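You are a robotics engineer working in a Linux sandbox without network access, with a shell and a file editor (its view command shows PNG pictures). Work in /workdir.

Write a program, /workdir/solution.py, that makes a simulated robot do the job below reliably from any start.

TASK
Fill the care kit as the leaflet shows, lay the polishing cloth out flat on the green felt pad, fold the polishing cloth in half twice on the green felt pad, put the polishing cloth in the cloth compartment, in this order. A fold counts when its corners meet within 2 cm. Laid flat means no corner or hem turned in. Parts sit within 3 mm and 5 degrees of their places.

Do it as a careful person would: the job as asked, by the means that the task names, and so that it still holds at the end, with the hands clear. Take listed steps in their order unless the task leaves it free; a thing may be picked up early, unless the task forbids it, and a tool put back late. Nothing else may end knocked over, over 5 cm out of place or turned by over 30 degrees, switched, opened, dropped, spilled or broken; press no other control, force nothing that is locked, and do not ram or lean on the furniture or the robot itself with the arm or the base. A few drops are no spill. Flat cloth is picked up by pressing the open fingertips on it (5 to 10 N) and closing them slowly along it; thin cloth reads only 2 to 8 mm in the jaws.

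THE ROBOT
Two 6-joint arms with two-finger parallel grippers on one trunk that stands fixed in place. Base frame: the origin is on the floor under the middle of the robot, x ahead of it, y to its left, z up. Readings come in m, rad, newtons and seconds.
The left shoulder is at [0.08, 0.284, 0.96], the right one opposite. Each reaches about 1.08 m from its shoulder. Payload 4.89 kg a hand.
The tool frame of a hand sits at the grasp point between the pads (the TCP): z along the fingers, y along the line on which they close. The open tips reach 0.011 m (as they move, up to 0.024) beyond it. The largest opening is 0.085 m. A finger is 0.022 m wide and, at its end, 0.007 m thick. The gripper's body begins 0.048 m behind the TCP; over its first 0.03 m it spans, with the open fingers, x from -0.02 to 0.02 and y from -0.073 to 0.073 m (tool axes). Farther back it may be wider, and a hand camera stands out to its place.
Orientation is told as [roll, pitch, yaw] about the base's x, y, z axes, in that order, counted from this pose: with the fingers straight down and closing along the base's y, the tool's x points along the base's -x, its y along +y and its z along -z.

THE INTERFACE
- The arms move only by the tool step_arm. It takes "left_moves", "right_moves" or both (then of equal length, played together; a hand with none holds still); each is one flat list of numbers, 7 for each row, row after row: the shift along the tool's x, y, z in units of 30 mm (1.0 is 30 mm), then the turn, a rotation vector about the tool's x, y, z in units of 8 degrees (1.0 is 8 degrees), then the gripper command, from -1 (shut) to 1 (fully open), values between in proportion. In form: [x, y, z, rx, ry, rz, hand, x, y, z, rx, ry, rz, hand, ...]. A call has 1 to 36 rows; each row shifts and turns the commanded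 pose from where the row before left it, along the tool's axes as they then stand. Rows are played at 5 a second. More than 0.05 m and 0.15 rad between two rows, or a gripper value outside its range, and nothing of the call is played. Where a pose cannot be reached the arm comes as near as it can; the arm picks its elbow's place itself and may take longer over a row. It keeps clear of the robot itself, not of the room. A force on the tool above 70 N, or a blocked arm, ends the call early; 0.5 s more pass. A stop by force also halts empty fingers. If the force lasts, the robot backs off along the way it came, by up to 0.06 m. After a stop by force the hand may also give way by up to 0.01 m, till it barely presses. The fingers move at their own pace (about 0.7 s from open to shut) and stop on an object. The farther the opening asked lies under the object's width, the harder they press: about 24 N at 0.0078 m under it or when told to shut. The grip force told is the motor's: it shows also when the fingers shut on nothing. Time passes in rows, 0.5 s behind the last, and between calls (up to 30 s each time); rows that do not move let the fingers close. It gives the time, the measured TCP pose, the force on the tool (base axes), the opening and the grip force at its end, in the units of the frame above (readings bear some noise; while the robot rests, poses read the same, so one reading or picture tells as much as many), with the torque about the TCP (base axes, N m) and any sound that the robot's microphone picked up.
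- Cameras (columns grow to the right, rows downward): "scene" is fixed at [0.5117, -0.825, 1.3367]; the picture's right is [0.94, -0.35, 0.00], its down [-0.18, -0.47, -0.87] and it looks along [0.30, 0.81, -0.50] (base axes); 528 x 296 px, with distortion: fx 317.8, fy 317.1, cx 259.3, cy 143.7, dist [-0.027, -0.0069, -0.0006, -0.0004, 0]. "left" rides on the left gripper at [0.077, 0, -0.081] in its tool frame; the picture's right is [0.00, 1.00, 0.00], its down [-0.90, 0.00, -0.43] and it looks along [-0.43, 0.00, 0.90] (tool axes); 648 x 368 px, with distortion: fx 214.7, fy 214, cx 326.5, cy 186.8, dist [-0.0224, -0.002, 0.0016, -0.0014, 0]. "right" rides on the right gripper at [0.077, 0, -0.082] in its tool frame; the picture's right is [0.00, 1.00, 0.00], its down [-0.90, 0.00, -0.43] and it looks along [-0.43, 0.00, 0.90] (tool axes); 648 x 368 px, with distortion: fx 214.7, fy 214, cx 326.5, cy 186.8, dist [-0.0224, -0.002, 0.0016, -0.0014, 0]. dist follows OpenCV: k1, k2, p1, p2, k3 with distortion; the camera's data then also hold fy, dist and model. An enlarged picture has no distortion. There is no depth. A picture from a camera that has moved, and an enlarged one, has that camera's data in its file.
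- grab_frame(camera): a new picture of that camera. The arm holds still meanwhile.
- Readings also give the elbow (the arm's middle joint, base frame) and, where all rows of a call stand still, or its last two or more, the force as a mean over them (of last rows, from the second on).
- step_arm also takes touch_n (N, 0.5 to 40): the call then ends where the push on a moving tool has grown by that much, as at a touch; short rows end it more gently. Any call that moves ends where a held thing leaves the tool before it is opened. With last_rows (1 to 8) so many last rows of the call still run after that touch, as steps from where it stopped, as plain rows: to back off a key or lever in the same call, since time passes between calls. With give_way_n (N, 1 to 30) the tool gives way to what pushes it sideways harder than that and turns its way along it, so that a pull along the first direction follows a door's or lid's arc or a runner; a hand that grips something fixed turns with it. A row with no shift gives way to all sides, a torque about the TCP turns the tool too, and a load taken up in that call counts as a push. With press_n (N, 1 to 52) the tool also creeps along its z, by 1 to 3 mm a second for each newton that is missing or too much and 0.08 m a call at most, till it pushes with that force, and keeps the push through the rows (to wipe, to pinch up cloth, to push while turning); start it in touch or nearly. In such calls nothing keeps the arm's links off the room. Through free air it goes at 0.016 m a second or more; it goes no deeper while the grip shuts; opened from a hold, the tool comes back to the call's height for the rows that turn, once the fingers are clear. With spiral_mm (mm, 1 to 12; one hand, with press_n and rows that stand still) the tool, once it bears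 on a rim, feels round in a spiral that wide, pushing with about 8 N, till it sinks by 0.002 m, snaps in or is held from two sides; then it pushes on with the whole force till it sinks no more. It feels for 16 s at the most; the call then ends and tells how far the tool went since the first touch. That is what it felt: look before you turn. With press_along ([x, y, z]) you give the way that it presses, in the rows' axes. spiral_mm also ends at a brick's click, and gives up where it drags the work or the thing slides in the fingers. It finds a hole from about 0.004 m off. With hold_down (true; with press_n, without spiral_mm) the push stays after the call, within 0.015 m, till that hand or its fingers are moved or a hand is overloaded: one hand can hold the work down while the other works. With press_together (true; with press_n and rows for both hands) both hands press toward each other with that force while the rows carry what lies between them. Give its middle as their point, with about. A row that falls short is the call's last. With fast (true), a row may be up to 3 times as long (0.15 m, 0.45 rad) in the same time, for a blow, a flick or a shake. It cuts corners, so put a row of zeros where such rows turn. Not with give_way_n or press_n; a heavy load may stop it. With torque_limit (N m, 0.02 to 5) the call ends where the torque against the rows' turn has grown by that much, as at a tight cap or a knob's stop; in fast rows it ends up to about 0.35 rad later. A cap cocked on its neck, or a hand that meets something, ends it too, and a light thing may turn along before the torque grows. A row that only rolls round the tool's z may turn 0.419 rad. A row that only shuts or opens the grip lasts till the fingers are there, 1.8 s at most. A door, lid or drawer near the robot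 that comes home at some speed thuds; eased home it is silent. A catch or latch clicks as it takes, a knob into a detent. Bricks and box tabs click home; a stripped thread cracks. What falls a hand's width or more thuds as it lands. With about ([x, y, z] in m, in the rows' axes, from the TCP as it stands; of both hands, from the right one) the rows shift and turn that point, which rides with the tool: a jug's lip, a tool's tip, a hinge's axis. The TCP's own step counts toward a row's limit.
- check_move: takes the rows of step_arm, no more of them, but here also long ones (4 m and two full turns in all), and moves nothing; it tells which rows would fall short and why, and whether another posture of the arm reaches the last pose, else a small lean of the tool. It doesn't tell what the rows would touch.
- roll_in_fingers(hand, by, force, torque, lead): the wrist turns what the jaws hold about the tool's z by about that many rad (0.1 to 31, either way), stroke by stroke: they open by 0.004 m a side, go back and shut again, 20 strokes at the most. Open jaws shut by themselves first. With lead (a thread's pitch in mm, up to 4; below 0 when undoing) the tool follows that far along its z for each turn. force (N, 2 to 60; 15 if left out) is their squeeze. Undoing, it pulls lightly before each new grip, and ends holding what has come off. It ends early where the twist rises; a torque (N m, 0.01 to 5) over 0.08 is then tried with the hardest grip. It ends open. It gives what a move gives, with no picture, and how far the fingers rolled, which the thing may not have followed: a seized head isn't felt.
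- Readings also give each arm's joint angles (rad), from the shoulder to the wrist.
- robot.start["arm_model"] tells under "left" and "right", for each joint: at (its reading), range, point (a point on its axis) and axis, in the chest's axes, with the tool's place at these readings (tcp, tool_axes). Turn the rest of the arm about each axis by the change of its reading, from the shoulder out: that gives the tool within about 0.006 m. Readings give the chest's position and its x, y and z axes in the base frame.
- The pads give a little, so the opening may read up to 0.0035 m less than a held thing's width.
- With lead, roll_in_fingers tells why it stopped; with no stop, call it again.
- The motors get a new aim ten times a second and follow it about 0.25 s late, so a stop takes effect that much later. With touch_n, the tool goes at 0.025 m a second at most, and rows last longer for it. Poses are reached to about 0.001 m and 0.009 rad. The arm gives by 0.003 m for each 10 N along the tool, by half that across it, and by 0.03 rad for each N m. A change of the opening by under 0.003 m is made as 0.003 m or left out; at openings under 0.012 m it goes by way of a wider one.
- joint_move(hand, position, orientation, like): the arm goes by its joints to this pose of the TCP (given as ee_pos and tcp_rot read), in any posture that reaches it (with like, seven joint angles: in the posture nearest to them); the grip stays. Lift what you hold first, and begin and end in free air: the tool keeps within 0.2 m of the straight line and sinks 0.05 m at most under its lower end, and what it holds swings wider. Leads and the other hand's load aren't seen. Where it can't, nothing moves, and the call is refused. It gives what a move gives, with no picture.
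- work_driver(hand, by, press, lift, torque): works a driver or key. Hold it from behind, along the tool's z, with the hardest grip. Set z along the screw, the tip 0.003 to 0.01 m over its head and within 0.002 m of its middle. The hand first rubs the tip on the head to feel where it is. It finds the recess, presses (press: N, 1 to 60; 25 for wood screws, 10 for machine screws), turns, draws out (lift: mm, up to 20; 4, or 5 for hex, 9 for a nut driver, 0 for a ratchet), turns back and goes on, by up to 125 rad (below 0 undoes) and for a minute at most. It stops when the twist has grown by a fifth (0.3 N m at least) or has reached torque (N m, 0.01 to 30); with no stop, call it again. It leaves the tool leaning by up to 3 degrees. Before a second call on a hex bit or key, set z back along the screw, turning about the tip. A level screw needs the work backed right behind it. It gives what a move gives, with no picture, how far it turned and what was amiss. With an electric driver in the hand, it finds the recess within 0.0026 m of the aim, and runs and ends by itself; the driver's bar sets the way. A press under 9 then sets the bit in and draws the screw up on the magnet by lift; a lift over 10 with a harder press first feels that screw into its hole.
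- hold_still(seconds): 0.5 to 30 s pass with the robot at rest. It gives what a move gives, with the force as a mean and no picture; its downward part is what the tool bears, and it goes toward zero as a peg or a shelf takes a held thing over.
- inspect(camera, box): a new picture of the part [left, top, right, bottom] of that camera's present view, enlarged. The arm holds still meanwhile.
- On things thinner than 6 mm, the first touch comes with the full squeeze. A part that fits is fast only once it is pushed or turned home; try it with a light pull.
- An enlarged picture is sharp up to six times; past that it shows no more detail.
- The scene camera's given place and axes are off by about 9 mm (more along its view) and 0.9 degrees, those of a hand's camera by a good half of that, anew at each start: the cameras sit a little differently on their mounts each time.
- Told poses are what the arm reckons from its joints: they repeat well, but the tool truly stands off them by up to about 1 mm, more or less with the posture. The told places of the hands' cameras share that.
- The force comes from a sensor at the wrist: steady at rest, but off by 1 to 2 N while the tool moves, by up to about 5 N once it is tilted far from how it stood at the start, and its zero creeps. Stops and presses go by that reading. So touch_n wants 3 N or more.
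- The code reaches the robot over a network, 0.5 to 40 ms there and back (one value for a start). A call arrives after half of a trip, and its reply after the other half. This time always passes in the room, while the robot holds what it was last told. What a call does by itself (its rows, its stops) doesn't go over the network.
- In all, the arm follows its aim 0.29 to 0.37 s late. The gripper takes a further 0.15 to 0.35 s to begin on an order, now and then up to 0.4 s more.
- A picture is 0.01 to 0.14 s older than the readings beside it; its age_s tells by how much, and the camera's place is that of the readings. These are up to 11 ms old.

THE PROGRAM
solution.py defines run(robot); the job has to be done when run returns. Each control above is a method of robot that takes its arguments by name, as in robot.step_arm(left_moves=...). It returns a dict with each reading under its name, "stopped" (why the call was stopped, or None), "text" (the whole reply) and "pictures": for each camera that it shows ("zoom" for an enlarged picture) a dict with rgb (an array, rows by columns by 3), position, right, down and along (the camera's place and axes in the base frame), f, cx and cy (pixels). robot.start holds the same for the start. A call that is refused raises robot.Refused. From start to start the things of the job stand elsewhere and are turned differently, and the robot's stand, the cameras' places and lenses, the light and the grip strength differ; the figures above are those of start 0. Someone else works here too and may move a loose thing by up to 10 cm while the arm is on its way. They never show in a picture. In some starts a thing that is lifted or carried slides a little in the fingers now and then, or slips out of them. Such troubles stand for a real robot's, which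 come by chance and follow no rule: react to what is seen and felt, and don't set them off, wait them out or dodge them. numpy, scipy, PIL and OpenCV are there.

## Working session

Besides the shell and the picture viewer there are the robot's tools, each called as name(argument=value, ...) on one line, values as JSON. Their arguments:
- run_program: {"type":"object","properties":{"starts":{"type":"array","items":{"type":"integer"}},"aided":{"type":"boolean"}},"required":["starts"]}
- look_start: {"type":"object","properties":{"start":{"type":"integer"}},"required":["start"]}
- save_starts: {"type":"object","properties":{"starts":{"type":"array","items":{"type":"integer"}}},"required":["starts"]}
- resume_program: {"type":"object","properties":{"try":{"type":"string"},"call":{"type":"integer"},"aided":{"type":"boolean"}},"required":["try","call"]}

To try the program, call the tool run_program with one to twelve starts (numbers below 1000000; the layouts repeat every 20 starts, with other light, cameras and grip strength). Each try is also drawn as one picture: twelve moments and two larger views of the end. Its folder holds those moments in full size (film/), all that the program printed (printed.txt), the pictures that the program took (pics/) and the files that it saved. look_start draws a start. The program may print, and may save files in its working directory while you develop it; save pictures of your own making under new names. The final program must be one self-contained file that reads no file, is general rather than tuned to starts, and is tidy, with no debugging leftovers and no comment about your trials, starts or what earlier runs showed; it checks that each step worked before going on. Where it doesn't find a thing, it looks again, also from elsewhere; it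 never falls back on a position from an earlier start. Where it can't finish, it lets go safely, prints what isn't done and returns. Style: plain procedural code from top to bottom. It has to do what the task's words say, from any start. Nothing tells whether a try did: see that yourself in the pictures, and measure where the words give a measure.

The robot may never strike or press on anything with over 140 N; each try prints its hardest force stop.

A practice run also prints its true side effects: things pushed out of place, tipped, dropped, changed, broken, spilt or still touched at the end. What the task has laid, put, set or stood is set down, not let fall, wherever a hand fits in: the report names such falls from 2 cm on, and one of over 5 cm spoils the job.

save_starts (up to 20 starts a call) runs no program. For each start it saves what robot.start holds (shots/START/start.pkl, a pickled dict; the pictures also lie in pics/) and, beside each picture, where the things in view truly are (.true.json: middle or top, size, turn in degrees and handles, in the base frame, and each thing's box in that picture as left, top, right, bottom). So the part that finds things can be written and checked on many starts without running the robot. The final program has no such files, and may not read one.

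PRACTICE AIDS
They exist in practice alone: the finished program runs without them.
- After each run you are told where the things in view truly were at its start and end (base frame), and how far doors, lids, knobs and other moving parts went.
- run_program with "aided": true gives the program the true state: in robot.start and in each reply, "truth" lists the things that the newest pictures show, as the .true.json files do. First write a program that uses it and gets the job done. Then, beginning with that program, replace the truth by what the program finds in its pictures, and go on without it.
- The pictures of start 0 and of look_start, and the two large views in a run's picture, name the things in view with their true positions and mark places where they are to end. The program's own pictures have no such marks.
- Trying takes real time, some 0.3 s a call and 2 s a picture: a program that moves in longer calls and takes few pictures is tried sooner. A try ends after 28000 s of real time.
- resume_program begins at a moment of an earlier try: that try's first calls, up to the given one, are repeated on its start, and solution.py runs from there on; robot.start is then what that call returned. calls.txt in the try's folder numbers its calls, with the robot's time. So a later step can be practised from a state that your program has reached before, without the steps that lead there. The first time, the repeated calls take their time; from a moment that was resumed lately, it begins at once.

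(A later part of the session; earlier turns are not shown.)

```bash
cd /workdir && cat src/20_vision.py src/30_find.py
```

```text
# ---------------------------------------------------------------- pictures and geometry

# How far a hand camera may sit off its told place (m) and axes (rad).
MOUNT_SPREAD = vec(0.003, 0.003, 0.008, 0.006, 0.006, 0.006)

# Colours as ranges of log(red / green), log(green / blue) and log(brightness), against the table's grey.
TONES = {
    "felt": ((-2.0, -0.13), (-0.1, 0.6), (-1.0, 2.0)),
    "pine": ((-0.04, 0.22), (0.10, 0.50), (0.45, 3.0)),
    "beech": ((0.06, 0.32), (0.17, 0.48), (0.55, 3.0)),
    "cork": ((0.17, 0.42), (0.27, 0.60), (0.45, 3.0)),
    "yellow": ((-0.10, 0.30), (0.33, 3.0), (0.15, 3.0)),
    "brown": ((0.28, 1.00), (0.33, 2.0), (-0.3, 0.80)),
    "red": ((0.50, 2.00), (-0.02, 0.40), (-0.2, 2.0)),
    "black": ((-0.20, 0.25), (-0.20, 0.28), (-4.0, -0.55)),
    "cloth": ((0.02, 0.45), (0.28, 3.0), (-0.9, 3.0)),
    "table": ((-0.10, 0.12), (-0.10, 0.12), (-0.9, 0.45)),
}


def aimed(pic, mount):
    """The picture with its camera's place and axes corrected by a mount error."""
    axes = np.column_stack([pic["right"], pic["down"], pic["along"]])
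    focal = vec(pic["f"], pic.get("fy", pic["f"]))
    return dict(pic, eye=pic["position"] + axes @ mount[:3], focal=focal,
                axes=axes @ Rotation.from_rotvec(mount[3:]).as_matrix())


def distorted(pic, xy):
    k1, k2, p1, p2, k3 = pic.get("dist", (0, 0, 0, 0, 0))
    x, y = xy[..., 0], xy[..., 1]
    r2 = np.minimum(x * x + y * y, 4.0)
    k = 1 + r2 * (k1 + r2 * (k2 + r2 * k3))
    return np.stack([x * k + 2 * p1 * x * y + p2 * (r2 + 2 * x * x),
                     y * k + 2 * p2 * x * y + p1 * (r2 + 2 * y * y)], -1)


def project(pic, points):
    local = (points - pic["eye"]) @ pic["axes"]
    xy = local[..., :2] / np.maximum(local[..., 2:], 1e-3)
    return distorted(pic, xy) * pic["focal"] + (pic["cx"], pic["cy"])


def rays(pic, pixels):
    seen = (np.asarray(pixels, float) - (pic["cx"], pic["cy"])) / pic["focal"]
    xy = seen
    for _ in range(6):
        xy = xy + seen - distorted(pic, xy)
    return np.concatenate([xy, np.ones_like(xy[..., :1])], -1) @ pic["axes"].T


def on_level(pic, pixels, z):
    """Where the lines of sight through these pixels meet the height z."""
    ray = rays(pic, pixels)
    return pic["eye"] + ray * ((z - pic["eye"][2]) / np.minimum(ray[..., 2], -1e-3))[..., None]


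def sample(pic, image, points):
    pixels = project(pic, points).astype(np.float32)
    flat = pixels.reshape(-1, pixels.shape[-2], 2)
    values = cv2.remap(image, flat[..., 0], flat[..., 1], cv2.INTER_LINEAR)
    return values.reshape(pixels.shape[:-1] + image.shape[2:])


def grid(centre, half, z, cell):
    """Points of a level square; rows run along x and columns along y."""
    steps = np.arange(-round(half / cell), round(half / cell) + 1) * cell
    x, y = np.meshgrid(centre[0] + steps, centre[1] + steps, indexing="ij")
    return np.stack([x, y, np.full_like(x, z)], -1)


def box_corners(low, high):
    return np.array([(x, y, z) for x in (low[0], high[0]) for y in (low[1], high[1]) for z in (low[2], high[2])])


def blot(pic, mask, points):
    pixels = np.clip(project(pic, points), -5000, 5000)
    cv2.fillConvexPoly(mask, cv2.convexHull(np.round(pixels).astype(np.int32)), 0)


def prepared(pic, hand, q, width):
    """A hand camera's picture, with its colours balanced and a mask of what the fingers leave free."""
    pic = aimed(pic, S["mount"][hand])
    free = np.ones(pic["rgb"].shape[:2], np.float32)
    for low, high in finger_boxes(width):
        for side in (1, -1):
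            corners = box_corners(np.subtract(low, 0.003), np.add(high, 0.003)) * (1, side, 1)
            blot(pic, free, q[:3] + corners @ tool_axes(q).T)
    colour = cv2.GaussianBlur(pic["rgb"].astype(np.float32), (0, 0), 0.7) + 4
    light = colour.mean(-1)
    dim = (free > 0) & (light > 30) & (light < 140)
    if hand not in S["grey"]:
        plain = dim & (np.ptp(colour, axis=-1) < 0.3 * light) & (colour[..., 1] < 1.12 * colour[..., 0])
        S["grey"][hand] = np.median(colour[plain], 0)
    relative = np.log(colour / S["grey"][hand])
    tones = np.dstack([relative[..., 0] - relative[..., 1], relative[..., 1] - relative[..., 2], relative.max(-1)])
    plain = dim & (np.abs(tones[..., :2]).max(-1) < 0.08)
    level = np.median(tones[..., 2][plain]) if plain.mean() > 0.03 else 0.0
    tones[..., 2] -= level
    balanced = np.exp(relative - level).astype(np.float32)
    return dict(pic, free=free, tones=tones.astype(np.float32), balanced=balanced, hand=hand)


def likeness(pic, tone):
    """For each pixel, from 0 to 1, how well it has this colour."""
    low, high = np.transpose(TONES[tone])
    inside = np.minimum(pic["tones"] - low, high - pic["tones"]) / (0.06, 0.08, 0.2)
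    return np.clip(inside.min(-1) + 0.5, 0, 1).astype(np.float32)


def mix(pic, red, green, blue):
    return pic["balanced"] @ np.float32((red, green, blue))


def look(hand, at=None, size=None):
    """A picture from a hand; with a point and a size (m), an enlarged one of that place."""
    if at is None:
        pic = S["robot"].grab_frame(camera=hand)["pictures"][hand]
    else:
        q = here(hand)
        axes = tool_axes(q)
        eye, view, lens, (rows, columns, _) = S["camera"][hand]
        camera = dict(lens, position=q[:3] + axes @ eye)
        camera.update(zip(("right", "down", "along"), (axes @ view).T))
        camera = aimed(camera, S["mount"][hand])
        rim = project(camera, at + size / 2 * np.array([heading(a) for a in np.arange(8) * np.pi / 4]))
        low = np.clip(rim.min(0), 0, (columns - 60, rows - 40))
        high = np.clip(rim.max(0), low + (60, 40), (columns, rows))
        pic = S["robot"].inspect(camera=hand, box=[int(v) for v in (*low, *high)])["pictures"]["zoom"]
    return prepared(pic, hand, here(hand), opening(hand))


def plan_view(pics, tone, centre, half, heights, cell, unseen=0.0, strict=False):
    """Map of where a colour stands at these heights; if strict, in every picture that sees the place."""
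    least, total, count = 1.0, 0.0, 0
    for pic in pics:
        image = np.dstack([likeness(pic, tone) * pic["free"], pic["free"]])
        layer = np.mean([sample(pic, image, grid(centre, half, z, cell)) for z in heights], 0)
        seen = layer[..., 1] > 0.45
        share = layer[..., 0] / np.maximum(layer[..., 1], 0.85)
        least, total, count = np.minimum(least, np.where(seen, share, 1)), total + seen * share, count + seen
    mean = total / np.maximum(count, 1)
    return np.where(count > 0, (least + mean) / 2 if strict else mean, unseen)


def best_match(plan, centre, cell, size, yaws, border, allowed=None):
    """Where a disc (size: diameter) or rectangle (size: two sides) stands out best on a map."""
    reach = int((np.linalg.norm(size) / 2 + border) / cell) + 2
    local = grid((0, 0), reach * cell, 0, cell)
    best = (-1.0, None, 0.0)
    for yaw in yaws:
        if np.size(size) == 1:
            beyond = np.linalg.norm(local, axis=-1) - size / 2
        else:
            beyond = (np.abs(local @ turn(yaw))[..., :2] - np.divide(size, 2)).max(-1)
        inside, ring = beyond < 0, (beyond > 0) & (beyond < border)
        kernel = (inside / inside.sum() - ring / ring.sum()).astype(np.float32)
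        score = cv2.filter2D(plan.astype(np.float32), -1, kernel, borderType=cv2.BORDER_CONSTANT)
        if allowed is not None:
            score[~allowed] = -1
        index = np.unravel_index(score.argmax(), score.shape)
        if score[index] > best[0]:
            best = (float(score[index]), centre[:2] + (vec(*index) - plan.shape[0] // 2) * cell, yaw)
    return best


def snap(pic, image, points, normals, reach):
    """Along each normal, the offset at which the image falls most steeply, and by how much."""
    offsets = np.linspace(-reach, reach, 41)
    lines = points[:, None] + offsets[None, :, None] * normals[:, None]
    profile = sample(pic, image, lines)
    pixel = np.linalg.norm(points - pic["eye"], axis=1).mean() / pic["focal"][0]
    slope = -ndimage.gaussian_filter1d(profile, max(1.0, 0.7 * pixel / (reach / 20)), order=1, mode="nearest")
    best = np.clip(slope.argmax(1), 1, 39)
    index = np.arange(len(points))
    before, peak, after = slope[index, best - 1], slope[index, best], slope[index, best + 1]
    fine = np.clip(0.5 * (before - after) / np.minimum(before - 2 * peak + after, -1e-9), -1, 1)
    span = int(np.clip(2.5 * pixel / (reach / 20), 4, 15))
    fall = profile[index, np.maximum(best - span, 0)] - profile[index, np.minimum(best + span, 40)]
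    usable = (sample(pic, pic["free"], lines).min(1) > 0.99) & (best > 1) & (best < 39)
    return offsets[best] + fine * reach / 20, np.where(usable, fall, 0.0)


def rectangle_edges(centre, size, z, spacing=0.008, margin=0.004):
    """Points along a level rectangle, with their outward normals."""
    points, normals = [], []
    for k in range(4):
        out, along = heading(k * QUARTER), heading((k + 1) * QUARTER)
        half = size[(k + 1) % 2] / 2 - margin
        for t in np.linspace(-half, half, int(2 * half / spacing) + 2):
            points.append(at_height(centre, z) + out * size[k % 2] / 2 + along * t)
            normals.append(out)
    return np.array(points), np.array(normals)


def circle_edges(centre, diameter, z, count=24):
    normals = np.array([heading(a) for a in np.arange(count) * 2 * np.pi / count])
    return at_height(centre, z) + normals * diameter / 2, normals


def placed(place, points):
    """Points of a thing that stands at place = [x, y, z, yaw], in the base frame."""
    return place[:3] + points @ turn(place[3]).T


def block_outline(pic, place, size, spacing=0.008):
    """The edges of a block that stand out against the table: its top's far ones and its foot's near ones."""
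    points, normals = rectangle_edges((0, 0), size, size[2], spacing)
    facing = ((pic["eye"] - placed(place, points)) * (normals @ turn(place[3]).T)).sum(1) > 0
    points[facing, 2] = 0
    return points, normals


def fit_edges(pics, place, model, reaches, free=(0, 1, 3), calibrate=False):
    """Move a thing's model till its edges lie on those in the pictures.

    model(pic, place) lists (image, points, normals, least fall) in the thing's own frame. With
    calibrate, the camera's mount error is fitted as well. Returns the place and the share of
    the edge points that were met.
    """
    place, free, hand = np.array(place, float), list(free), pics[0]["hand"]
    mount, met = S["mount"][hand], 0.0
    for reach in reaches:
        found, asked = [], 0
        for pic in pics:
            pic = aimed(pic, mount)
            for image, points, normals, least in model(pic, place):
                world, outward = placed(place, points), normals @ turn(place[3]).T
                offset, fall = snap(pic, image, world, outward, reach)
                good = fall > least
                asked += (sample(pic, pic["free"], world[None])[0] > 0.99).sum()
                pixels = project(pic, world + offset[:, None] * outward)
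                found.append((pic, points[good], normals[good], pixels[good]))
        if sum(len(f[1]) for f in found) < 8:
            return place, 0.0

        def misfit(x):
            trial = place.copy()
            trial[free] = x[:len(free)]
            out = []
            for pic, points, normals, pixels in found:
                world = placed(trial, points)
                seen = on_level(aimed(pic, x[len(free):] if calibrate else mount), pixels, world[:, 2])
                out.append(((seen - world) * (normals @ turn(trial[3]).T)).sum(1))
            return np.concatenate(out)

        x = np.r_[place[free], mount] if calibrate else place[free]
        prior = np.r_[np.zeros(len(free)), 0.0015 / MOUNT_SPREAD][:len(x)]
        error = misfit(x)
        slopes = np.column_stack([(misfit(x + 1e-4 * e) - error) / 1e-4 for e in np.eye(len(x))])
        change = np.zeros(len(x))
        for scale in np.geomspace(reach, max(reach / 8, 0.0005), 8):
            weight = 1 / (1 + ((error + slopes @ change) / scale) ** 2) ** 2
            normal = slopes.T @ (slopes * weight[:, None]) + np.diag(prior ** 2 + 1e-6)
            change = -np.linalg.solve(normal, slopes.T @ (weight * error) + prior ** 2 * x)
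        x = x + change
        place[free] = x[:len(free)]
        mount = x[len(free):] if calibrate else mount
        met = (np.abs(misfit(x)) < 0.0012).sum() / max(asked, 1)
    S["mount"][hand] = mount
    return place, met


# ---------------------------------------------------------------- the pad, the tray and the parts

PAD_SIZE = (0.346, 0.346, 0.003)
TRAY_SIZE = (0.202, 0.342, 0.034)
TRAY_FLOOR = 0.006
TRAY_PLATE = 0.022
TRAY_WALL = 0.006
COMPARTMENT = vec(0, 0.07, TRAY_FLOOR)
PLAY = 0.002

# The parts in the leaflet's order. size: diameter or sides; shape: heights with the share of that size
# there; shown: the rings of that shape that bear its colour; tone: that colour, and the heights at
# which to look for it; hold: height of the fingertips on the part; width: what the jaws close on.
STICK = dict(size=0.018, shape=((0, 1), (0.052, 1), (0.062, 0.67)), shown=(0, 1, 2),
             levels=(0.010, 0.020, 0.030, 0.040, 0.050), hold=0.034, width=0.018)
PARTS = {
    "wax tin": dict(size=0.056, shape=((0, 1), (0.023, 1), (0.030, 1)), shown=(1, 2),
                    tone="yellow", levels=(0.030,), hold=0.019, width=0.056),
    "cork block": dict(size=(0.080, 0.050), shape=((0, 1), (0.030, 1)), shown=(0, 1),
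                       tone="cork", levels=(0.030,), hold=0.019, width=0.050),
    "wax brush": dict(size=0.044, shape=((0, 1), (0.021, 1), (0.032, 1), (0.036, 0.64), (0.060, 0.64)), shown=(1, 2),
                      tone="beech", levels=(0.022, 0.032), hold=0.041, width=0.028),
    "oil bottle": dict(size=0.034, shape=((0, 1), (0.061, 1), (0.075, 0.62), (0.091, 0.62)), shown=(0, 1),
                       tone="brown", levels=(0.056, 0.064), hold=0.040, width=0.034),
    "red wax stick": dict(STICK, tone="red"),
    "yellow wax stick": dict(STICK, tone="yellow"),
    "black wax stick": dict(STICK, tone="black"),
}

for _part in PARTS.values():
    _part["height"] = _part["shape"][-1][0]

# For each colour, how well a part has to stand out, and the mix of red, green and blue that shows its edge.
LEAST_MATCH = {"yellow": 0.25, "cork": 0.45, "beech": 0.4, "brown": 0.15, "red": 0.25, "black": 0.15}
EDGE_MIX = {"yellow": (1, 0, -0.6), "cork": (1, 0, -0.6), "beech": (1, 0, -0.6), "brown": (2, 0, -1.7),
            "red": (2, -2, 0), "black": (-0.6, -0.6, -0.6)}

# The pockets in the tray's own frame.
POCKETS = {
    "wax tin": (0.058, -0.070), "cork block": (-0.030, -0.068), "wax brush": (0.060, -0.135),
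    "oil bottle": (0.004, -0.135), "red wax stick": (-0.076, -0.151),
    "yellow wax stick": (-0.076, -0.113), "black wax stick": (-0.043, -0.132),
}


def outline(size, z, centre=(0, 0)):
    if np.size(size) == 1:
        return circle_edges(centre, size, z, 32)
    return rectangle_edges(centre, size, z, spacing=0.006)


def pad_model(pic, place):
    return [(mix(pic, -1, 1, 0), *block_outline(pic, place, PAD_SIZE), 0.08)]


def tray_model(pic, place):
    wood = mix(pic, 1, 0, 0)
    edges = [(wood, *block_outline(pic, place, TRAY_SIZE), 0.3)]
    for name, centre in S["pockets"].items():
        if name not in S["packed"]:
            edges.append((-wood, *outline(np.add(PARTS[name]["size"], PLAY), TRAY_PLATE, centre), 0.09))
    return edges


def find_pad(pic, table):
    """The pad's place, from one picture; its known size tells the table's height."""
    centre, cell = pic["eye"][:2] + (0.2, 0), 0.004
    for _ in range(2):
        plan = plan_view([pic], "felt", centre, 0.6, [table], cell, unseen=0.35)
        score, spot, yaw = best_match(plan, centre, cell, PAD_SIZE[:2], np.radians(range(-30, 31, 3)), 0.03)
        if score < 0.45:
            return None
        place, met = fit_edges([pic], vec(*spot, table, yaw), pad_model, (0.02, 0.01, 0.005), (0, 1, 2, 3))
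        table = place[2]
    return place if met > 0.35 else None


def table_ends(pics, start, way, across):
    """How far the table's top goes on from a point, along lines that lie side by side."""
    ahead = np.arange(0.008, 0.6, 0.001)
    lines = start + across[:, None, None] * np.cross(UP, way) + ahead[None, :, None] * way
    ends = []
    for pic in pics:
        seen = sample(pic, pic["free"], lines) > 0.99
        top = seen & (sample(pic, likeness(pic, "table"), lines) > 0.5)
        beyond = ndimage.binary_opening(seen & ~top, np.ones((1, 5)))
        room = ndimage.binary_opening(~top, np.ones((1, 90)), border_value=1)
        edge = (beyond & room)[:, 1:] & top[:, :-1]
        ends += list(ahead[1:][edge.argmax(1)][edge.any(1)])
    return np.median(ends) if len(ends) > 8 else None


def find_tray(pics, near, half):
    cell, z = 0.003, S["table"] + TRAY_SIZE[2]
    plan = plan_view(pics, "pine", near, half + 0.22, [z], cell, unseen=0.4)
    allowed = np.abs(grid((0, 0), half + 0.22, 0, cell)).max(-1) < half
    score, spot, yaw = best_match(plan, near, cell, TRAY_SIZE[:2], np.radians(range(-45, 46, 3)), 0.02, allowed)
    fits = [fit_edges(pics, vec(*spot, S["table"], yaw + flip), tray_model, (0.016, 0.008, 0.004, 0.003))
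            for flip in (0, np.pi)]
    place, met = max(fits, key=lambda fit: fit[1])
    return place if score > 0.3 and met > 0.3 else None


def part_rings(name, rings=None, margin=0.0):
    """Points round a part at close heights, in its own frame, with their outward normals."""
    part = PARTS[name]
    heights, shares = np.transpose([part["shape"][k] for k in rings] if rings else part["shape"])
    levels = np.unique(np.r_[heights, np.arange(heights[0], heights[-1], 0.006)])
    found = [outline(np.multiply(part["size"], np.interp(z, heights, shares)) + 2 * margin, z) for z in levels]
    return np.concatenate([f[0] for f in found]), np.concatenate([f[1] for f in found])


def part_points(name, place, margin=0.0):
    return placed(place, part_rings(name, margin=margin)[0])


def without(pics, shapes):
    """The pictures with these convex things masked out."""
    pics = [dict(pic, free=pic["free"].copy()) for pic in pics]
    for pic in pics:
        for points in shapes:
            blot(pic, pic["free"], points)
    return pics


def tray_points(margin=0.0):
    half = np.divide(TRAY_SIZE, 2) + margin
    return placed(S["tray"], box_corners((-half[0], -half[1], 0), (half[0], half[1], TRAY_SIZE[2])))


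def foot_height(spot):
    on_pad = np.abs((at_height(spot, 0) - S["pad"][:3]) @ turn(S["pad"][3]))[:2].max() < PAD_SIZE[0] / 2
    return S["table"] + on_pad * PAD_SIZE[2]


def match_part(pics, name, centre, half, cell=0.002, foot=None):
    """The best place for an upright part near a point, and how well it stands out there."""
    part = PARTS[name]
    span = half + np.max(part["size"])
    slim = np.max(part["size"]) < 0.02
    heights = (foot or S["table"]) + vec(*part["levels"])
    plan = plan_view(pics, part["tone"], centre, span, heights, cell, strict=slim)
    cells = grid(centre, span, 0, cell)
    allowed = np.abs(cells[..., :2] - centre[:2]).max(-1) <= half
    allowed &= (cells[..., 0] > S["edge"]) & (cells[..., 1] > S["end"])
    yaws = [0.0] if np.size(part["size"]) == 1 else np.radians(range(-90, 90, 6))
    score, spot, yaw = best_match(plan, centre, cell, part["size"], yaws, 0.008, allowed)
    return score, None if spot is None else vec(*spot, foot or foot_height(spot), yaw)


def part_model(name):
    points, normals = part_rings(name, PARTS[name]["shown"])

    def model(pic, place):
        pixels = project(pic, placed(place, points))
        hull = ConvexHull(pixels).equations
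        depth = -(pixels @ hull[:, :2].T + hull[:, 2]).max(1)
        on_outline = depth < 0.0002 * pic["focal"][0] / np.linalg.norm(place[:3] - pic["eye"])
        return [(mix(pic, *EDGE_MIX[PARTS[name]["tone"]]), points[on_outline], normals[on_outline], 0.15)]
    return model


def fit_part(pic, name, place):
    free = (0, 1) if np.size(PARTS[name]["size"]) == 1 else (0, 1, 3)
    return fit_edges([pic], place, part_model(name), (0.006, 0.003, 0.002), free)


def pocket_place(name):
    return vec(*placed(S["tray"], vec(*S["pockets"][name], TRAY_FLOOR)), S["tray"][3])


def packed_shapes(margin=0.003):
    return [part_points(name, pocket_place(name), margin) for name in S["packed"]]


def loose_shapes(but=None, margin=0.003):
    return [part_points(name, place, margin) for name, place in S["loose"].items() if name != but]


def other_things(name):
    """What to mask out when looking for a part; for a black one also the shadows round the others' feet."""
    shapes = [tray_points(0.003)] + packed_shapes() + loose_shapes(name)
    if PARTS[name]["tone"] == "black":
        wide = [tray_points(0.012)] + loose_shapes(name, 0.012)
        shapes += [points[points[:, 2] < S["table"] + 0.005] for points in wide]
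    return shapes


def spot_parts(pics, centre, half):
    """Note where the loose parts stand, the large ones first so that they are not taken for small ones."""
    S["loose"] = {}
    for name in PARTS:
        if name not in S["packed"]:
            score, place = match_part(without(pics, other_things(name)), name, centre, half)
            if score > LEAST_MATCH[PARTS[name]["tone"]]:
                S["loose"][name] = place


def parts_unmoved(pic):
    """Refine the places of the loose parts in a picture. False if one of them has gone from its place."""
    for name, place in S["loose"].items():
        masked = without([pic], other_things(name))[0]
        if sample(masked, masked["free"], part_points(name, place)[None]).mean() > 0.6:
            score, found = match_part([masked], name, place, 0.03, 0.001)
            if score < 0.8 * LEAST_MATCH[PARTS[name]["tone"]]:
                return False
            S["loose"][name] = found
    return True
```

```bash
cd /workdir && cat src/35_survey.py src/40_kit.py
```

```text
# ---------------------------------------------------------------- getting to know the bench

TOUCH_GAP = 0.0016


class Stuck(Exception):
    """The job cannot go on."""


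def view_pose(hand, place, x, y, z, yaw=0.0, lean=0.0):
    return reachable(hand, placed(place, vec(x, y, z)), place[3] + yaw, lean * heading(place[3])[:2])


def park(hand):
    """Take a hand up and off to its own side."""
    q = here(hand)
    high = max(q[2], S["table"] + 0.2)
    side = S["pad"][1] + (0.36 if hand == "left" else -0.5)
    move(hand, reachable(hand, at_height(q, high), q[3]), pose(vec(S["edge"], side, S["table"] + 0.25)), step=0.048)


def sight_pad():
    pic = prepared(S["robot"].start["pictures"]["left"], "left", here("left"), opening("left"))
    for y, lean in ((0.2, (0, 0)), (0.3, (0.3, -0.3)), (0.4, (0.3, 0.3))):
        pad = find_pad(pic, 0.75)
        if pad is not None:
            return pad
        move("left", pose(vec(0.65, y, 1.1), 0, lean), width=0)
        pic = look("left")
    raise Stuck("the felt pad was not found")


def feel_table():
    """The table's height, from a touch on the pad."""
    spot = placed(S["pad"], vec(-0.06, 0.05, 0))
    move("left", pose(spot + 0.04 * UP), step=0.048)
    move("left", pose(spot - 0.05 * UP), step=0.005, touch_n=3)
    if not touched():
        raise Stuck("the felt pad is not where it was seen")
    return here("left")[2] - PAD_SIZE[2] - TOUCH_GAP


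def sight_tray(near, hidden=lambda: []):
    """The tray's place, seen from above a point or else from both sides of it."""
    for aside in (0.0, -0.15, 0.15):
        move("right", view_pose("right", vec(*near[:2], S["table"], 0), -0.15, aside, 0.24, 0, -0.1), step=0.048)
        tray = find_tray(without([look("right")], hidden()), near, 0.25)
        if tray is not None:
            return tray
    raise Stuck("the tray was not found")


def overview(aside=0.0):
    """Two pictures of the table's front part, from which the loose parts are placed."""
    pics = []
    tray = vec(*S["tray"][:3], 0)
    for y in sorted((0.08, -0.22), key=lambda y: abs(tray[1] + y - here("right")[1])):
        q = view_pose("right", tray, -0.15 + abs(aside), y + aside, 0.22, 3 * aside, -0.2)
        move("right", q, step=0.048, width=0)
        pics.append(look("right"))
    if S["end"] is None:
        start = vec(S["edge"] + 0.12, tray[1] - 0.18, S["table"])
        end = table_ends(pics, start, vec(0, -1, 0), np.linspace(-0.1, 0.1, 21))
        S["end"] = start[1] - (end or 0.4)
    spot_parts(pics, tray[:3] + (-0.08, -0.05, 0), 0.45)


def survey():
    """Find the pad, the table and the tray, and with them how the hand cameras truly sit."""
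    S.update(packed=[], loose={}, pockets=POCKETS, end=None)
    S["pad"] = sight_pad()
    move("left", view_pose("left", S["pad"], -0.06, 0, 0.24), step=0.048, width=0)
    S["grey"].clear()
    pics = {"left": [look("left")], "right": []}
    again = find_pad(pics["left"][0], S["pad"][2])
    S["pad"] = S["pad"] if again is None else again
    S["pad"][2] = S["table"] = feel_table()
    move("left", shifted(here("left"), 0.1 * UP), step=0.048)
    S["grip"]["right"] = 0
    S["tray"] = sight_tray(S["pad"][:3] + (0.05, -0.4, 0))
    for left, right in (((-0.04, 0.02, 0.22, 1.4), (-0.03, -0.10, 0.13, 1.4)),
                        ((-0.08, 0.10, 0.12, 0, 0.5), (-0.06, -0.08, 0.24, 0, 0.45)),
                        ((-0.04, 0.00, 0.22, -1.5), (-0.03, -0.13, 0.13, -1.4))):
        follow({"left": [view_pose("left", S["pad"], *left)], "right": [view_pose("right", S["tray"], *right)]}, 0.048)
        for hand in HANDS:
            pics[hand].append(look(hand))
    S["pad"] = fit_edges(pics["left"], S["pad"], pad_model, (0.02, 0.008, 0.004), calibrate=True)[0]
    S["tray"] = fit_edges(pics["right"], S["tray"], tray_model, (0.016, 0.008, 0.004, 0.003), calibrate=True)[0]
    rim = placed(S["pad"], vec(-PAD_SIZE[0] / 2, 0, 0))
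    corrected = [aimed(pic, S["mount"]["left"]) for pic in pics["left"]]
    margin = table_ends(corrected, rim, vec(-1, 0, 0), np.linspace(-0.15, 0.15, 31))
    if margin is None:
        raise Stuck("the table's front edge was not found")
    S["edge"] = rim[0] - margin
    park("left")


# ---------------------------------------------------------------- filling the kit

CAMERA_BOX = ((0.02, 0.0, -0.14), (0.10, 0.035, -0.09))
HOVER = 0.118
POCKET_DEPTH = TRAY_PLATE - TRAY_FLOOR


def tray_rims():
    """Points on the tops of the tray's walls and of its divider."""
    rims = [rectangle_edges((0, 0), np.subtract(TRAY_SIZE[:2], 2 * inset), z, 0.004, 0)[0]
            for inset in (0, TRAY_WALL) for z in (TRAY_SIZE[2], TRAY_SIZE[2] - 0.006)]
    divider = [(x, y, TRAY_SIZE[2]) for x in np.arange(-0.096, 0.097, 0.004) for y in (-0.031, -0.025)]
    return placed(S["tray"], np.concatenate(rims + [divider]))


def obstacles(but=None):
    return np.concatenate([tray_rims()] + packed_shapes(0) + loose_shapes(but, 0))


def clearance(q, width, points, more=()):
    """The least gap between these points and the hand."""
    local = (points[np.linalg.norm(points[:, :2] - q[:2], axis=1) < 0.13] - q[:3]) @ tool_axes(q)
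    local[:, 1] = np.abs(local[:, 1])
    gap = 0.05
    for low, high in (*finger_boxes(width), CAMERA_BOX, *more):
        out = np.maximum(low - local, local - high)
        gap = (np.linalg.norm(np.maximum(out, 0), axis=1) + np.minimum(out.max(1), 0)).min(initial=gap)
    return gap


def grasp_pose(name, place, grasp):
    """The hand's pose on a part that stands at a place. It leans only in the plane of the pads."""
    yaw = place[3] + grasp["turn"]
    height = PARTS[name]["hold"] + 0.011 * abs(np.sin(grasp["lean"])) - tip_shortfall(grasp["width"])
    return pose(place[:3] + grasp["along"] * heading(yaw) + height * UP, yaw, grasp["lean"] * heading(yaw)[:2])


def within_reach(q):
    outward = arm_plane("right", q[:3])
    return abs(q[3] - outward) < 2.9 and all(stretch("right", shifted(q, z * UP)) < LONGEST_STRETCH for z in (0, 0.1))


def plan_grasp(name, goal):
    """The grasp, and the turns of the part at both ends, that leave the fingers the most room."""
    part, place, near = PARTS[name], S["loose"][name], obstacles(but=name)
    if np.size(part["size"]) == 1:
        kinds = [dict(turn=0.0, along=0.0, width=part["width"])]
        starts, ends = np.radians(range(-130, 131, 10)), goal[3] + np.radians(range(-100, 101, 5))
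    else:
        kinds = [dict(turn=0.0, along=a, width=part["size"][1]) for a in (0, -0.012, 0.012, -0.022, 0.022)]
        kinds += [dict(turn=QUARTER, along=0.0, width=part["size"][0])]
        starts, ends = wrap(place[3], np.pi) + np.pi * vec(-1, 0, 1), goal[3] + np.pi * vec(-1, 0)
    options = []
    for kind in kinds:
        for end in ends:
            for lean in np.arange(0, 0.45, 0.03) * np.sign(np.cos(end + kind["turn"] - arm_plane("right", goal[:3]))):
                grasp = dict(kind, lean=lean, end=end - goal[3])
                q = grasp_pose(name, vec(*goal[:3], end), grasp)
                if within_reach(q) and abs(q[3]) < 2:
                    room = clearance(q, kind["width"] + 0.005, near)
                    worth = min(room, 0.004) - 0.0004 * abs(q[3]) - 0.004 * abs(lean) - 0.05 * abs(kind["along"])
                    options.append((worth - 0.003 * (kind["width"] > 0.07), room, grasp))
                    break
    best = None
    for worth, room, grasp in sorted(options, key=lambda option: -option[0])[:8]:
        for start in starts:
            for spare in (0.02, 0.012):
                trial = dict(grasp, start=start, open=min(grasp["width"] + spare, WIDEST))
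                q = grasp_pose(name, vec(*place[:3], start), trial)
                if within_reach(q):
                    gap = clearance(q, trial["open"], near)
                    total = worth + min(gap, 0.008) + 0.1 * spare - 0.0005 * abs(start - goal[3] - grasp["end"])
                    if best is None or total > best[0]:
                        best = (total, dict(trial, room=min(room, gap)))


def start_place(name, grasp):
    place = S["loose"][name]
    is_round = np.size(PARTS[name]["size"]) == 1
    return vec(*place[:3], grasp["start"] + (0 if is_round else wrap(place[3] - grasp["start"], np.pi)))


def rise(hand, z):
    q = here(hand)
    if q[2] < z - 0.005:
        move(hand, shifted(q, (z - q[2]) * UP))


def pick_part(name, goal):
    """Take hold of a part. Returns the grasp, or None if the part was not where it had been seen."""
    grasp = plan_grasp(name, goal)
    for _ in range(3):
        if grasp is None:
            return None
        seen = S["loose"][name]
        q = grasp_pose(name, start_place(name, grasp), grasp)
        move("right", shifted(q, (S["table"] + HOVER - q[2]) * UP), step=0.048, width=grasp["open"])
        pic = look("right", seen[:3] + 0.03 * UP, 0.24)
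        if not parts_unmoved(pic):
            return None
        S["loose"][name], met = fit_part(without([pic], loose_shapes(but=name))[0], name, S["loose"][name])
        if met < 0.35:
            return None
        q = grasp_pose(name, start_place(name, grasp), grasp)
        if apart(seen, S["loose"][name]) < 0.012 and \
                clearance(q, grasp["open"], obstacles(but=name)) > min(grasp["room"], 0.004) - 0.002:
            break
        grasp = plan_grasp(name, goal)
    else:
        return None
    clear = shifted(q, (PARTS[name]["height"] - PARTS[name]["hold"] + 0.012) * UP)
    move("right", clear)
    move("right", q, step=0.005, touch_n=5)
    if S["now"]["stopped"]:
        return None
    settle("right", q)
    set_grip(["right"], 0)
    if abs(opening("right") - grasp["width"] + 0.001) > 0.004:
        set_grip(["right"], grasp["open"])
        return None
    return grasp


def held_place(name, grasp):
    """Where the part in the right hand is, going by the hand's pose."""
    q = here("right")
    yaw = q[3] - grasp["turn"]
    return vec(*(q[:3] - grasp_pose(name, vec(0, 0, 0, yaw), grasp)[:3]), yaw)


def carry_part(name, grasp, q):
    """Bring the held part over a pose, no higher than what stands on the way demands."""
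    part, start, near = PARTS[name], here("right"), obstacles(but=name)
    half = np.max(part["size"]) / 2 + abs(grasp["along"])
    load = ((-half, 0, -0.03), (half, half, part["hold"] + half * abs(grasp["lean"])))
    for lift in np.arange(0.042, 0.12, 0.006):
        a, b = (shifted(p, (start[2] + lift - p[2]) * UP) for p in (start, q))
        if min(clearance(a + (b - a) * k, grasp["width"], near, [load]) for k in np.linspace(0.1, 0.9, 25)) > 0.006:
            break
    return move("right", a, step=0.02) and move("right", b, step=0.03)


def tray_unmoved(pic, hidden=()):
    """Whether the tray, which lies loose, is still at its place."""
    masked = without([pic], packed_shapes() + loose_shapes() + list(hidden))
    place, met = fit_edges(masked, S["tray"], tray_model, (0.005, 0.003, 0.002))
    return met > 0.5 and apart(place, S["tray"]) < 0.005


def seat_part(name, grasp):
    """Lower the held part into its pocket, feeling for the pocket if it lands on the rim."""
    goal = pocket_place(name) + (0, 0, 0, grasp["end"])
    q = grasp_pose(name, goal, grasp)
    above = shifted(q, (POCKET_DEPTH + 0.007) * UP)
    move("right", above, step=0.02)
    settle("right", above)
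    move("right", shifted(q, -0.003 * UP), step=0.003, touch_n=4)
    if here("right")[2] - q[2] > 0.6 * POCKET_DEPTH:
        down = tool_axes(q).T @ -UP
        move("right", here("right"), press_n=8, spiral_mm=4, press_along=[float(v) for v in down])
    if here("right")[2] - q[2] > 0.003:
        move("right", shifted(here("right"), (q[2] - 0.002 - here("right")[2]) * UP), step=0.003, touch_n=6)
    return here("right")[2] - q[2] < 0.6 * POCKET_DEPTH and opening("right") > grasp["width"] - 0.006


def pack_part(name):
    grasp = pick_part(name, pocket_place(name))
    if grasp is None:
        return False
    del S["loose"][name]
    goal = pocket_place(name) + (0, 0, 0, grasp["end"])
    if carry_part(name, grasp, grasp_pose(name, goal, grasp)):
        def in_hand():
            return [part_points(name, held_place(name, grasp), 0.006)]
        if not tray_unmoved(look("right", goal[:3], 0.26), in_hand()):
            S["tray"] = sight_tray(S["tray"][:3], in_hand)
            carry_part(name, grasp, grasp_pose(name, pocket_place(name) + (0, 0, 0, grasp["end"]), grasp))
        if seat_part(name, grasp):
            S["packed"].append(name)
    set_grip(["right"], grasp["width"] + 0.005)
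    return name in S["packed"]


def fill_kit():
    overview()
    for name in PARTS:
        for attempt in range(4):
            if attempt or name not in S["loose"]:
                overview((0, 0, 0.06, -0.06)[attempt])
            done = name in S["loose"] and pack_part(name)
            rise("right", S["table"] + HOVER)
            if done:
                break
```

```bash
cd /workdir && cat src/50_spread.py src/60_fold.py
```

```text
# ---------------------------------------------------------------- laying the cloth out

SIDE = 0.29
CELL = 0.001
SNAG_FORCE = 6


def pad_top():
    return S["table"] + PAD_SIZE[2]


def cloth_points(pic, centre, half, z):
    """The cloth on the bench, as points a millimetre apart at the height z; none if it is not there."""
    plan = plan_view(without([pic], [tray_points(0.004)] + packed_shapes()), "cloth", centre, half, [z], CELL)
    cells = grid(centre, half, z, CELL)
    labels, _ = ndimage.label(ndimage.binary_closing((plan > 0.5) & (cells[..., 0] > S["edge"] + 0.002)))
    sizes = np.bincount(labels.ravel())
    sizes[0] = 0
    return cells[(sizes > max(0.4 * sizes.max(), 0.003 / CELL ** 2))[labels]]


def area(points):
    return len(points) * CELL ** 2


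def farthest(points, way):
    return points[(points @ way).argmax()]


def leftward(way):
    return np.cross(UP, way)


def corners_of(points):
    """The cloth's corners, anticlockwise from the far left one, and the width of the bluntest."""
    skew = wrap(np.radians(cv2.minAreaRect(points[:, :2].astype(np.float32) * 1000)[2]), QUARTER)
    corners, blunt = [], 0.0
    for k in range(4):
        way = heading(skew + (k + 0.5) * QUARTER)
        corners.append(farthest(points, way))
        blunt = max(blunt, np.ptp(points[(points - corners[-1]) @ way > -0.005] @ leftward(way)))
    return np.array(corners), blunt


def look_down(hand, spot, height, size):
    """An enlarged picture of a place from straight above it, with the fingers shut."""
    move(hand, reachable(hand, vec(spot[0] + 0.1 * (0.3 - height), spot[1], S["table"] + height)), step=0.048, width=0)
    return look(hand, spot, size)


def sight_cloth():
    """The cloth, wherever it lies on the bench."""
    for x, y in ((-0.05, 0.28), (-0.05, 0.0), (0.0, 0.5)):
        move("left", view_pose("left", S["pad"], x, y, 0.27), step=0.048, width=0)
        points = cloth_points(look("left"), here("left")[:3], 0.5, S["table"] + 0.01)
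        if len(points):
            return points
    raise Stuck("the cloth was not found")


def holds_cloth(hand):
    return 0.0007 < opening(hand) < 0.009


def grasp_tip(heap):
    """Take the raised corner of the heap by its faces, with the left hand."""
    outward, pitch = heading(np.radians(-139)), np.radians(38)
    near = farthest(heap, outward) - 0.04 * outward
    close = cloth_points(look_down("left", near, 0.14, 0.2), near, 0.12, S["table"] + 0.009)
    if not len(close):
        return False
    tip = farthest(close, outward)
    yaw = bearing(heap.mean(0) - tip) + 0.1
    spot = at_height(tip, S["table"] + 0.011 * np.sin(pitch) + 0.002) + 0.011 * heading(yaw)
    q = pose(spot, yaw, pitch * heading(yaw)[:2])
    back = shifted(q, -0.04 * heading(yaw) + 0.005 * UP)
    move("left", shifted(back, 0.06 * UP), back, width=0.028)
    move("left", q, step=0.01)
    set_grip(["left"], 0)
    return holds_cloth("left")


def corner_pose(spot, yaw, slant):
    """The left hand's pose with a corner in it; the slant lets the cloth's diagonal hang straight."""
    return reachable("left", spot, yaw, -slant * heading(yaw)[:2])


def hang_before_edge(y, yaw):
    """Lift the held cloth clear and let it down before the table's edge."""
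    x, low, high, start = S["edge"], S["table"] + 0.025, S["table"] + 0.38, here("left")
    lifted = 0.9 * at_height(start, S["table"] + 0.13) + 0.1 * vec(x, y, high)
    move("left", reachable("left", lifted, start[3], start[4:] / 2),
         pose(vec(x + 0.1, (start[1] + y) / 2, high), (start[3] + yaw) / 2),
         corner_pose(vec(x - 0.12, y, high), yaw, 0.8), corner_pose(vec(x - 0.12, y, low + 0.125), yaw, 0.8), step=0.035)
    move("left", corner_pose(vec(x - 0.035, y, low), yaw, 0.8), step=0.02)


def drag(way):
    """Draw the held cloth along a way. Where it catches on the table's edge, lift it free and go on."""
    for slope in (0.7, 1.0, 1.3, 1.5):
        if move("left", *way, step=0.005, touch_n=SNAG_FORCE) or not touched():
            break
        q = here("left")
        span = max(q[0] - S["edge"], 0.03)
        freeing = [shifted(q, vec(span * np.cos(a) - span, 0, span * np.sin(a))) for a in (0.5 * slope, slope)]
        move("left", shifted(q, vec(-0.012, 0, 0.005)), *freeing, step=0.02)
        move("left", shifted(freeing[1], 0.02 * vec(np.cos(slope), 0, np.sin(slope))), step=0.005, touch_n=SNAG_FORCE)
        move("left", freeing[0], shifted(q, vec(-0.012, 0, 0)), step=0.02)
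        way = [p for p in way if apart(p, way[-1]) < apart(q, way[-1])]
    return holds_cloth("left") and apart(here("left"), way[-1]) < 0.012


def wing_spans(axis):
    """How far the held cloth reaches to the right and to the left of the line along which it was drawn."""
    points = cloth_points(look("right"), S["pad"][:3] + (0, 0.08, 0), 0.36, pad_top())
    aside = (points - here("left")[:3]) @ leftward(heading(axis))
    return -aside.min(initial=0), aside.max(initial=0)


def draw_onto_pad(yaw):
    """Draw the held cloth over the table's edge, which opens it, and swing it round square onto the pad."""
    arc = [placed(S["pad"], vec(0.118, -0.118, PAD_SIZE[2] + 0.012))]
    for k in range(8):
        arc.insert(0, at_height(arc[0] - 0.036 * heading((k - 7.5) * np.pi / 32 - 0.87), S["table"] + 0.02))
    hang_before_edge(arc[0][1], yaw)
    straight = [corner_pose(vec(S["edge"] + 0.12, *arc[0][1:]), yaw, 0.8), corner_pose(arc[0], yaw, 0.5)]
    if not drag(straight) or min(wing_spans(0)) < 0.155:
        return False
    swing = [corner_pose(arc[k], yaw - k * np.pi / 32, 0.5 - 0.05 * k) for k in range(1, 9)]
    return drag(swing)


def let_go(hands, width=0.03):
    set_grip(hands, width)
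    follow({hand: [shifted(here(hand), 0.08 * UP - 0.015 * tool_axes(here(hand))[:, 2])] for hand in hands}, 0.03)


def lay_corner_down():
    q, ahead = here("left"), heading(-QUARTER / 2)
    low = shifted(q, 0.008 * ahead + (pad_top() + 0.008 - q[2]) * UP)
    way = [low, shifted(low, 0.016 * ahead + 0.005 * UP), shifted(low, 0.03 * ahead + 0.006 * UP),
           shifted(low, 0.02 * ahead + 0.08 * UP)]
    follow({"left": [reachable("left", p[:3], p[3], p[4:]) for p in way]}, 0.008, widths=[0, 0.032, 0.032, 0.032])


def stroke(spot, shift):
    """Press the shut fingertips on the cloth and slide it along with them."""
    hand = "left" if spot[1] > S["pad"][1] or spot[0] > S["pad"][0] else "right"
    q = reachable(hand, at_height(spot, pad_top()) + shift + 0.02 * UP)
    q = shifted(q, -shift - 0.02 * UP)
    move(hand, reachable(hand, q[:3] + 0.1 * UP), shifted(q, 0.015 * UP), width=0)
    move(hand, shifted(q, -0.008 * UP), step=0.004, touch_n=3)
    q = shifted(here(hand), -0.0015 * UP)
    move(hand, q, shifted(q, shift), step=0.006)
    move(hand, shifted(q, shift + 0.01 * UP), reachable(hand, q[:3] + shift + 0.1 * UP))
    if hand == "right":
        watch_pad()


def smoothed_corners():
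    """Draw the pleats out of the cloth. Returns its corners if it then lies flat on the pad, else None."""
    for _ in range(4):
        points = cloth_points(look_down("left", S["pad"][:3], 0.3, 0.5), S["pad"][:3], 0.26, pad_top() + 0.001)
        if area(points) < 0.8 * SIDE ** 2:
            return None
        corners, blunt = corners_of(points)
        hems = np.linalg.norm(np.roll(corners, -1, 0) - corners, axis=1)
        if hems.min() > SIDE - 0.011:
            return corners
        ends = corners[hems.argmin()], corners[(hems.argmin() + 1) % 4]
        loose, fast = sorted(ends, key=lambda end: abs((end - S["pad"][:3]) @ unit(ends[1] - ends[0])))
        if loose[1] < S["pad"][1] and loose[0] < S["pad"][0]:
            move("left", pose(vec(S["edge"] + 0.1, S["pad"][1] + 0.2, S["table"] + 0.28)), step=0.048)
        stroke(loose + 0.028 * unit(points.mean(0) - loose), unit(loose - fast) * (SIDE + 0.004 - hems.min()))
    return corners


def watch_pad():
    """Put the right hand where its camera sees the pad and the left arm has room."""
    move("right", pose(vec(S["edge"] + 0.02, S["pad"][1] - 0.22, S["table"] + 0.28), 0, (0, 0.35)), step=0.048, width=0)


def spread_cloth():
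    watch_pad()
    if not grasp_tip(sight_cloth()):
        raise Stuck("no corner")
    for attempt in range(6):
        if draw_onto_pad(QUARTER if attempt % 2 else 0.2 - QUARTER):
            break
    lay_corner_down()
    return smoothed_corners()


# ---------------------------------------------------------------- folding the cloth and putting it away

STRIP_SKEW = np.radians(15)


def pinch_pose(hand, spot, yaw, lean):
    """The pose for a pinch of flat cloth; it leans only in the plane of the pads, as far as reach demands."""
    while True:
        q = pose(spot + 0.011 * abs(np.sin(lean)) * UP + 0.02 * lean * heading(yaw), yaw, lean * heading(yaw)[:2])
        outward = np.sign((spot - S["base"][hand]) @ heading(yaw))
        if stretch(hand, shifted(q, 0.01 * UP)) < LONGEST_STRETCH + 0.005 or abs(lean) > 0.6:
            return q
        lean += 0.03 * outward


def pinch(poses, width=0.04):
    """Press the open fingertips on the flat cloth and shut them slowly. Returns whether all hands hold it."""
    follow({hand: [reachable(hand, q[:3] + 0.07 * UP, q[3], q[4:]), shifted(q, 0.01 * UP)]
            for hand, q in poses.items()}, widths=[width] * 2)
    for hand, q in poses.items():
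        move(hand, shifted(q, 0.004 * UP), shifted(q, -0.01 * UP), step=0.004, touch_n=3)
    follow({hand: [shifted(here(hand), -0.0027 * UP)] * 8 for hand in poses}, widths=[*np.linspace(width, 0, 7), 0])
    return all(holds_cloth(hand) for hand in poses)


def hem_middle(points, a, b):
    """The middle of the hem between two corners that follow each other anticlockwise."""
    along = unit(b - a)
    return farthest(points[np.abs((points - (a + b) / 2) @ along) < 0.001], -leftward(along))


def fold_once(corners):
    """Lift the cloth by the middles of its side hems, so that it hangs double, and lay it down.

    It is turned on the way, so that an end of the strip juts out over the table's edge.
    """
    poses = {}
    for hand, a, b, lean in (("left", corners[0], corners[1], 0.0), ("right", corners[2], corners[3], 0.0)):
        inward = leftward(unit(b - a))
        poses[hand] = pinch_pose(hand, at_height((a + b) / 2 + 0.015 * inward, pad_top()), bearing(inward), lean)
    if not pinch(poses):
        return False
    spy_pinch()
    start = {hand: here(hand) for hand in HANDS}
    span, angle = apart(start["left"], start["right"]), bearing(start["left"] - start["right"])

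    def pair(middle, skew):
        both = {}
        for hand, side in (("left", 0.5), ("right", -0.5)):
            lean = turn(skew - angle)[:2, :2] @ start[hand][4:]
            if hand == "right":
                lean = lean + 0.25 * (skew - angle) / (STRIP_SKEW - angle) * heading(skew + QUARTER)[:2]
            both[hand] = reachable(hand, middle + side * span * heading(skew), start[hand][3] + skew - angle, lean)
        return both

    first = (start["left"] + start["right"])[:3] / 2
    back = leftward(heading(STRIP_SKEW))
    y = np.clip(0.15, S["pad"][1] - 0.05, S["pad"][1] + 0.05) - 0.1
    last = vec(S["edge"] + 0.021, y, pad_top()) + span / 2 * heading(STRIP_SKEW)
    over = last + 0.17 * back
    lifting = [pair(first + (over - first) * share + height * UP, angle + (STRIP_SKEW - angle) * turned)
               for share, height, turned in [(0.05, 0.08, 0)] + [(0.2 + 0.1 * k, 0.17, k / 8) for k in range(9)]]
    laying = [pair(last + behind * back + height * UP, STRIP_SKEW)
              for behind, height in ((0.17, 0.135), (0.14, 0.125), (0.08, 0.08), (0, 0.008))]
    for way, step in ((lifting, 0.02), (laying, 0.015)):
        follow({hand: [both[hand] for both in way] for hand in HANDS}, step)
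    held = all(holds_cloth(hand) for hand in HANDS)
    let_go(HANDS)
    return held


def sight_strip():
    spot = S["pad"][:3] + (-0.05, np.clip(0.15 - S["pad"][1], -0.05, 0.05), 0)
    return cloth_points(look_down("left", spot, 0.26, 0.42), spot, 0.24, pad_top() + 0.002)


def fold_again(strip):
    """Take the end of the strip that juts out by its faces and turn it over onto the other end."""
    skew = wrap(np.radians(cv2.minAreaRect(strip[:, :2].astype(np.float32) * 1000)[2]), QUARTER)
    along, across = heading(skew), heading(skew + QUARTER)
    line = strip[np.abs(strip @ across - (strip @ across).max() + 0.045) < 0.001]
    far = at_height(farthest(line, along), pad_top())
    length = (far[0] - S["edge"] + 0.008) / along[0]
    bite = SIDE - length

    def at(behind, height, lean):
        return reachable("left", far - behind * along + height * UP, skew - QUARTER, lean * along[:2])

    move("left", at(length + 0.02, 0.16, 0.5), at(length + 0.06, 0.1, 0.9), at(length + 0.06, -0.015, 1.35), width=0.064)
    move("left", at(length - 0.003, -0.015, 1.35), step=0.02)
    closing = [at(length - 0.003 * (1 - k), 0.005 - 0.02 * (1 - k), 1.35) for k in (0.2, 0.4, 0.6, 0.8, 1, 1, 1)]
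    follow({"left": closing}, widths=[0.05, 0.037, 0.024, 0.011, 0, 0, 0])
    if not holds_cloth("left"):
        return False
    end = bite + 0.008
    hinge, radius = (length + end) / 2, (length - end) / 2
    way = [at(hinge + share * radius * np.cos(a), 0.009 + share * radius * np.sin(a), lean) for a, share, lean in (
        (0.4, 1, 1.0), (0.8, 1, 0.7), (1.2, 1, 0.35), (1.57, 1, 0), (1.95, 0.98, -0.15), (2.35, 0.96, -0.2),
        (2.75, 0.97, -0.1), (3.1, 1, 0))]
    move("left", *way, step=0.02)
    held = holds_cloth("left")
    let_go(["left"], 0.04)
    return held


def sight_packet():
    spot = S["pad"][:3] + (0, np.clip(0.15 - S["pad"][1], -0.05, 0.05), 0)
    return cloth_points(look_down("left", spot, 0.22, 0.36), spot, 0.2, pad_top() + 0.008)


def stow_cloth(packet):
    """Take the folded cloth by its second fold and lay it in its compartment."""
    far_left, near_left, near_right, far_right = corners_of(packet)[0]
    along = leftward(unit(near_right - near_left))
    across, yaw = leftward(along), bearing(along) + QUARTER
    middle = ((packet @ across).max() + (packet @ across).min()) / 2
    nose = at_height(farthest(packet[np.abs(packet @ across - middle) < 0.001], -along), pad_top())
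    pitch, width = np.radians(35), 0.034
    tip = nose + 0.0115 * along + 0.0135 * UP
    q = pose(tip, yaw, pitch * along[:2])
    move("right", shifted(q, 0.12 * UP - 0.05 * along), shifted(q, 0.01 * UP - 0.012 * along), shifted(q, -0.012 * along), width=width)
    q = shifted(q, 0.008 * along)
    move("right", q, step=0.005)
    follow({"right": [shifted(q, k * (0.008 * along - 0.002 * UP)) for k in (0.25, 0.5, 0.75, 1, 1, 1)]},
           widths=width * vec(0.75, 0.5, 0.25, 0, 0, 0))
    if not holds_cloth("right"):
        return False
    ahead = heading(wrap(S["tray"][3], np.pi))
    floor = placed(S["tray"], COMPARTMENT)

    def at(x, height, lean):
        return reachable("right", floor + x * ahead + height * UP, bearing(ahead) + QUARTER, lean * ahead[:2])

    q = here("right")
    move("right", pose(q[:3] + 0.02 * along + 0.08 * UP, yaw, 0.3 * along[:2]),
         reachable("right", q[:3] + 0.07 * along + 0.19 * UP, yaw, 0.1 * along[:2]), step=0.02)
    move("right", at(0.08, 0.21, 0.1), step=0.025)
    move("right", at(0.082, 0.145, 0.1), at(0.058, 0.128, 0.1), at(0.005, 0.085, 0.1), at(-0.05, 0.025, 0), at(-0.068, 0.012, 0), step=0.015)
    held = holds_cloth("right")
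    let_go(["right"], 0.018)
    return held
```

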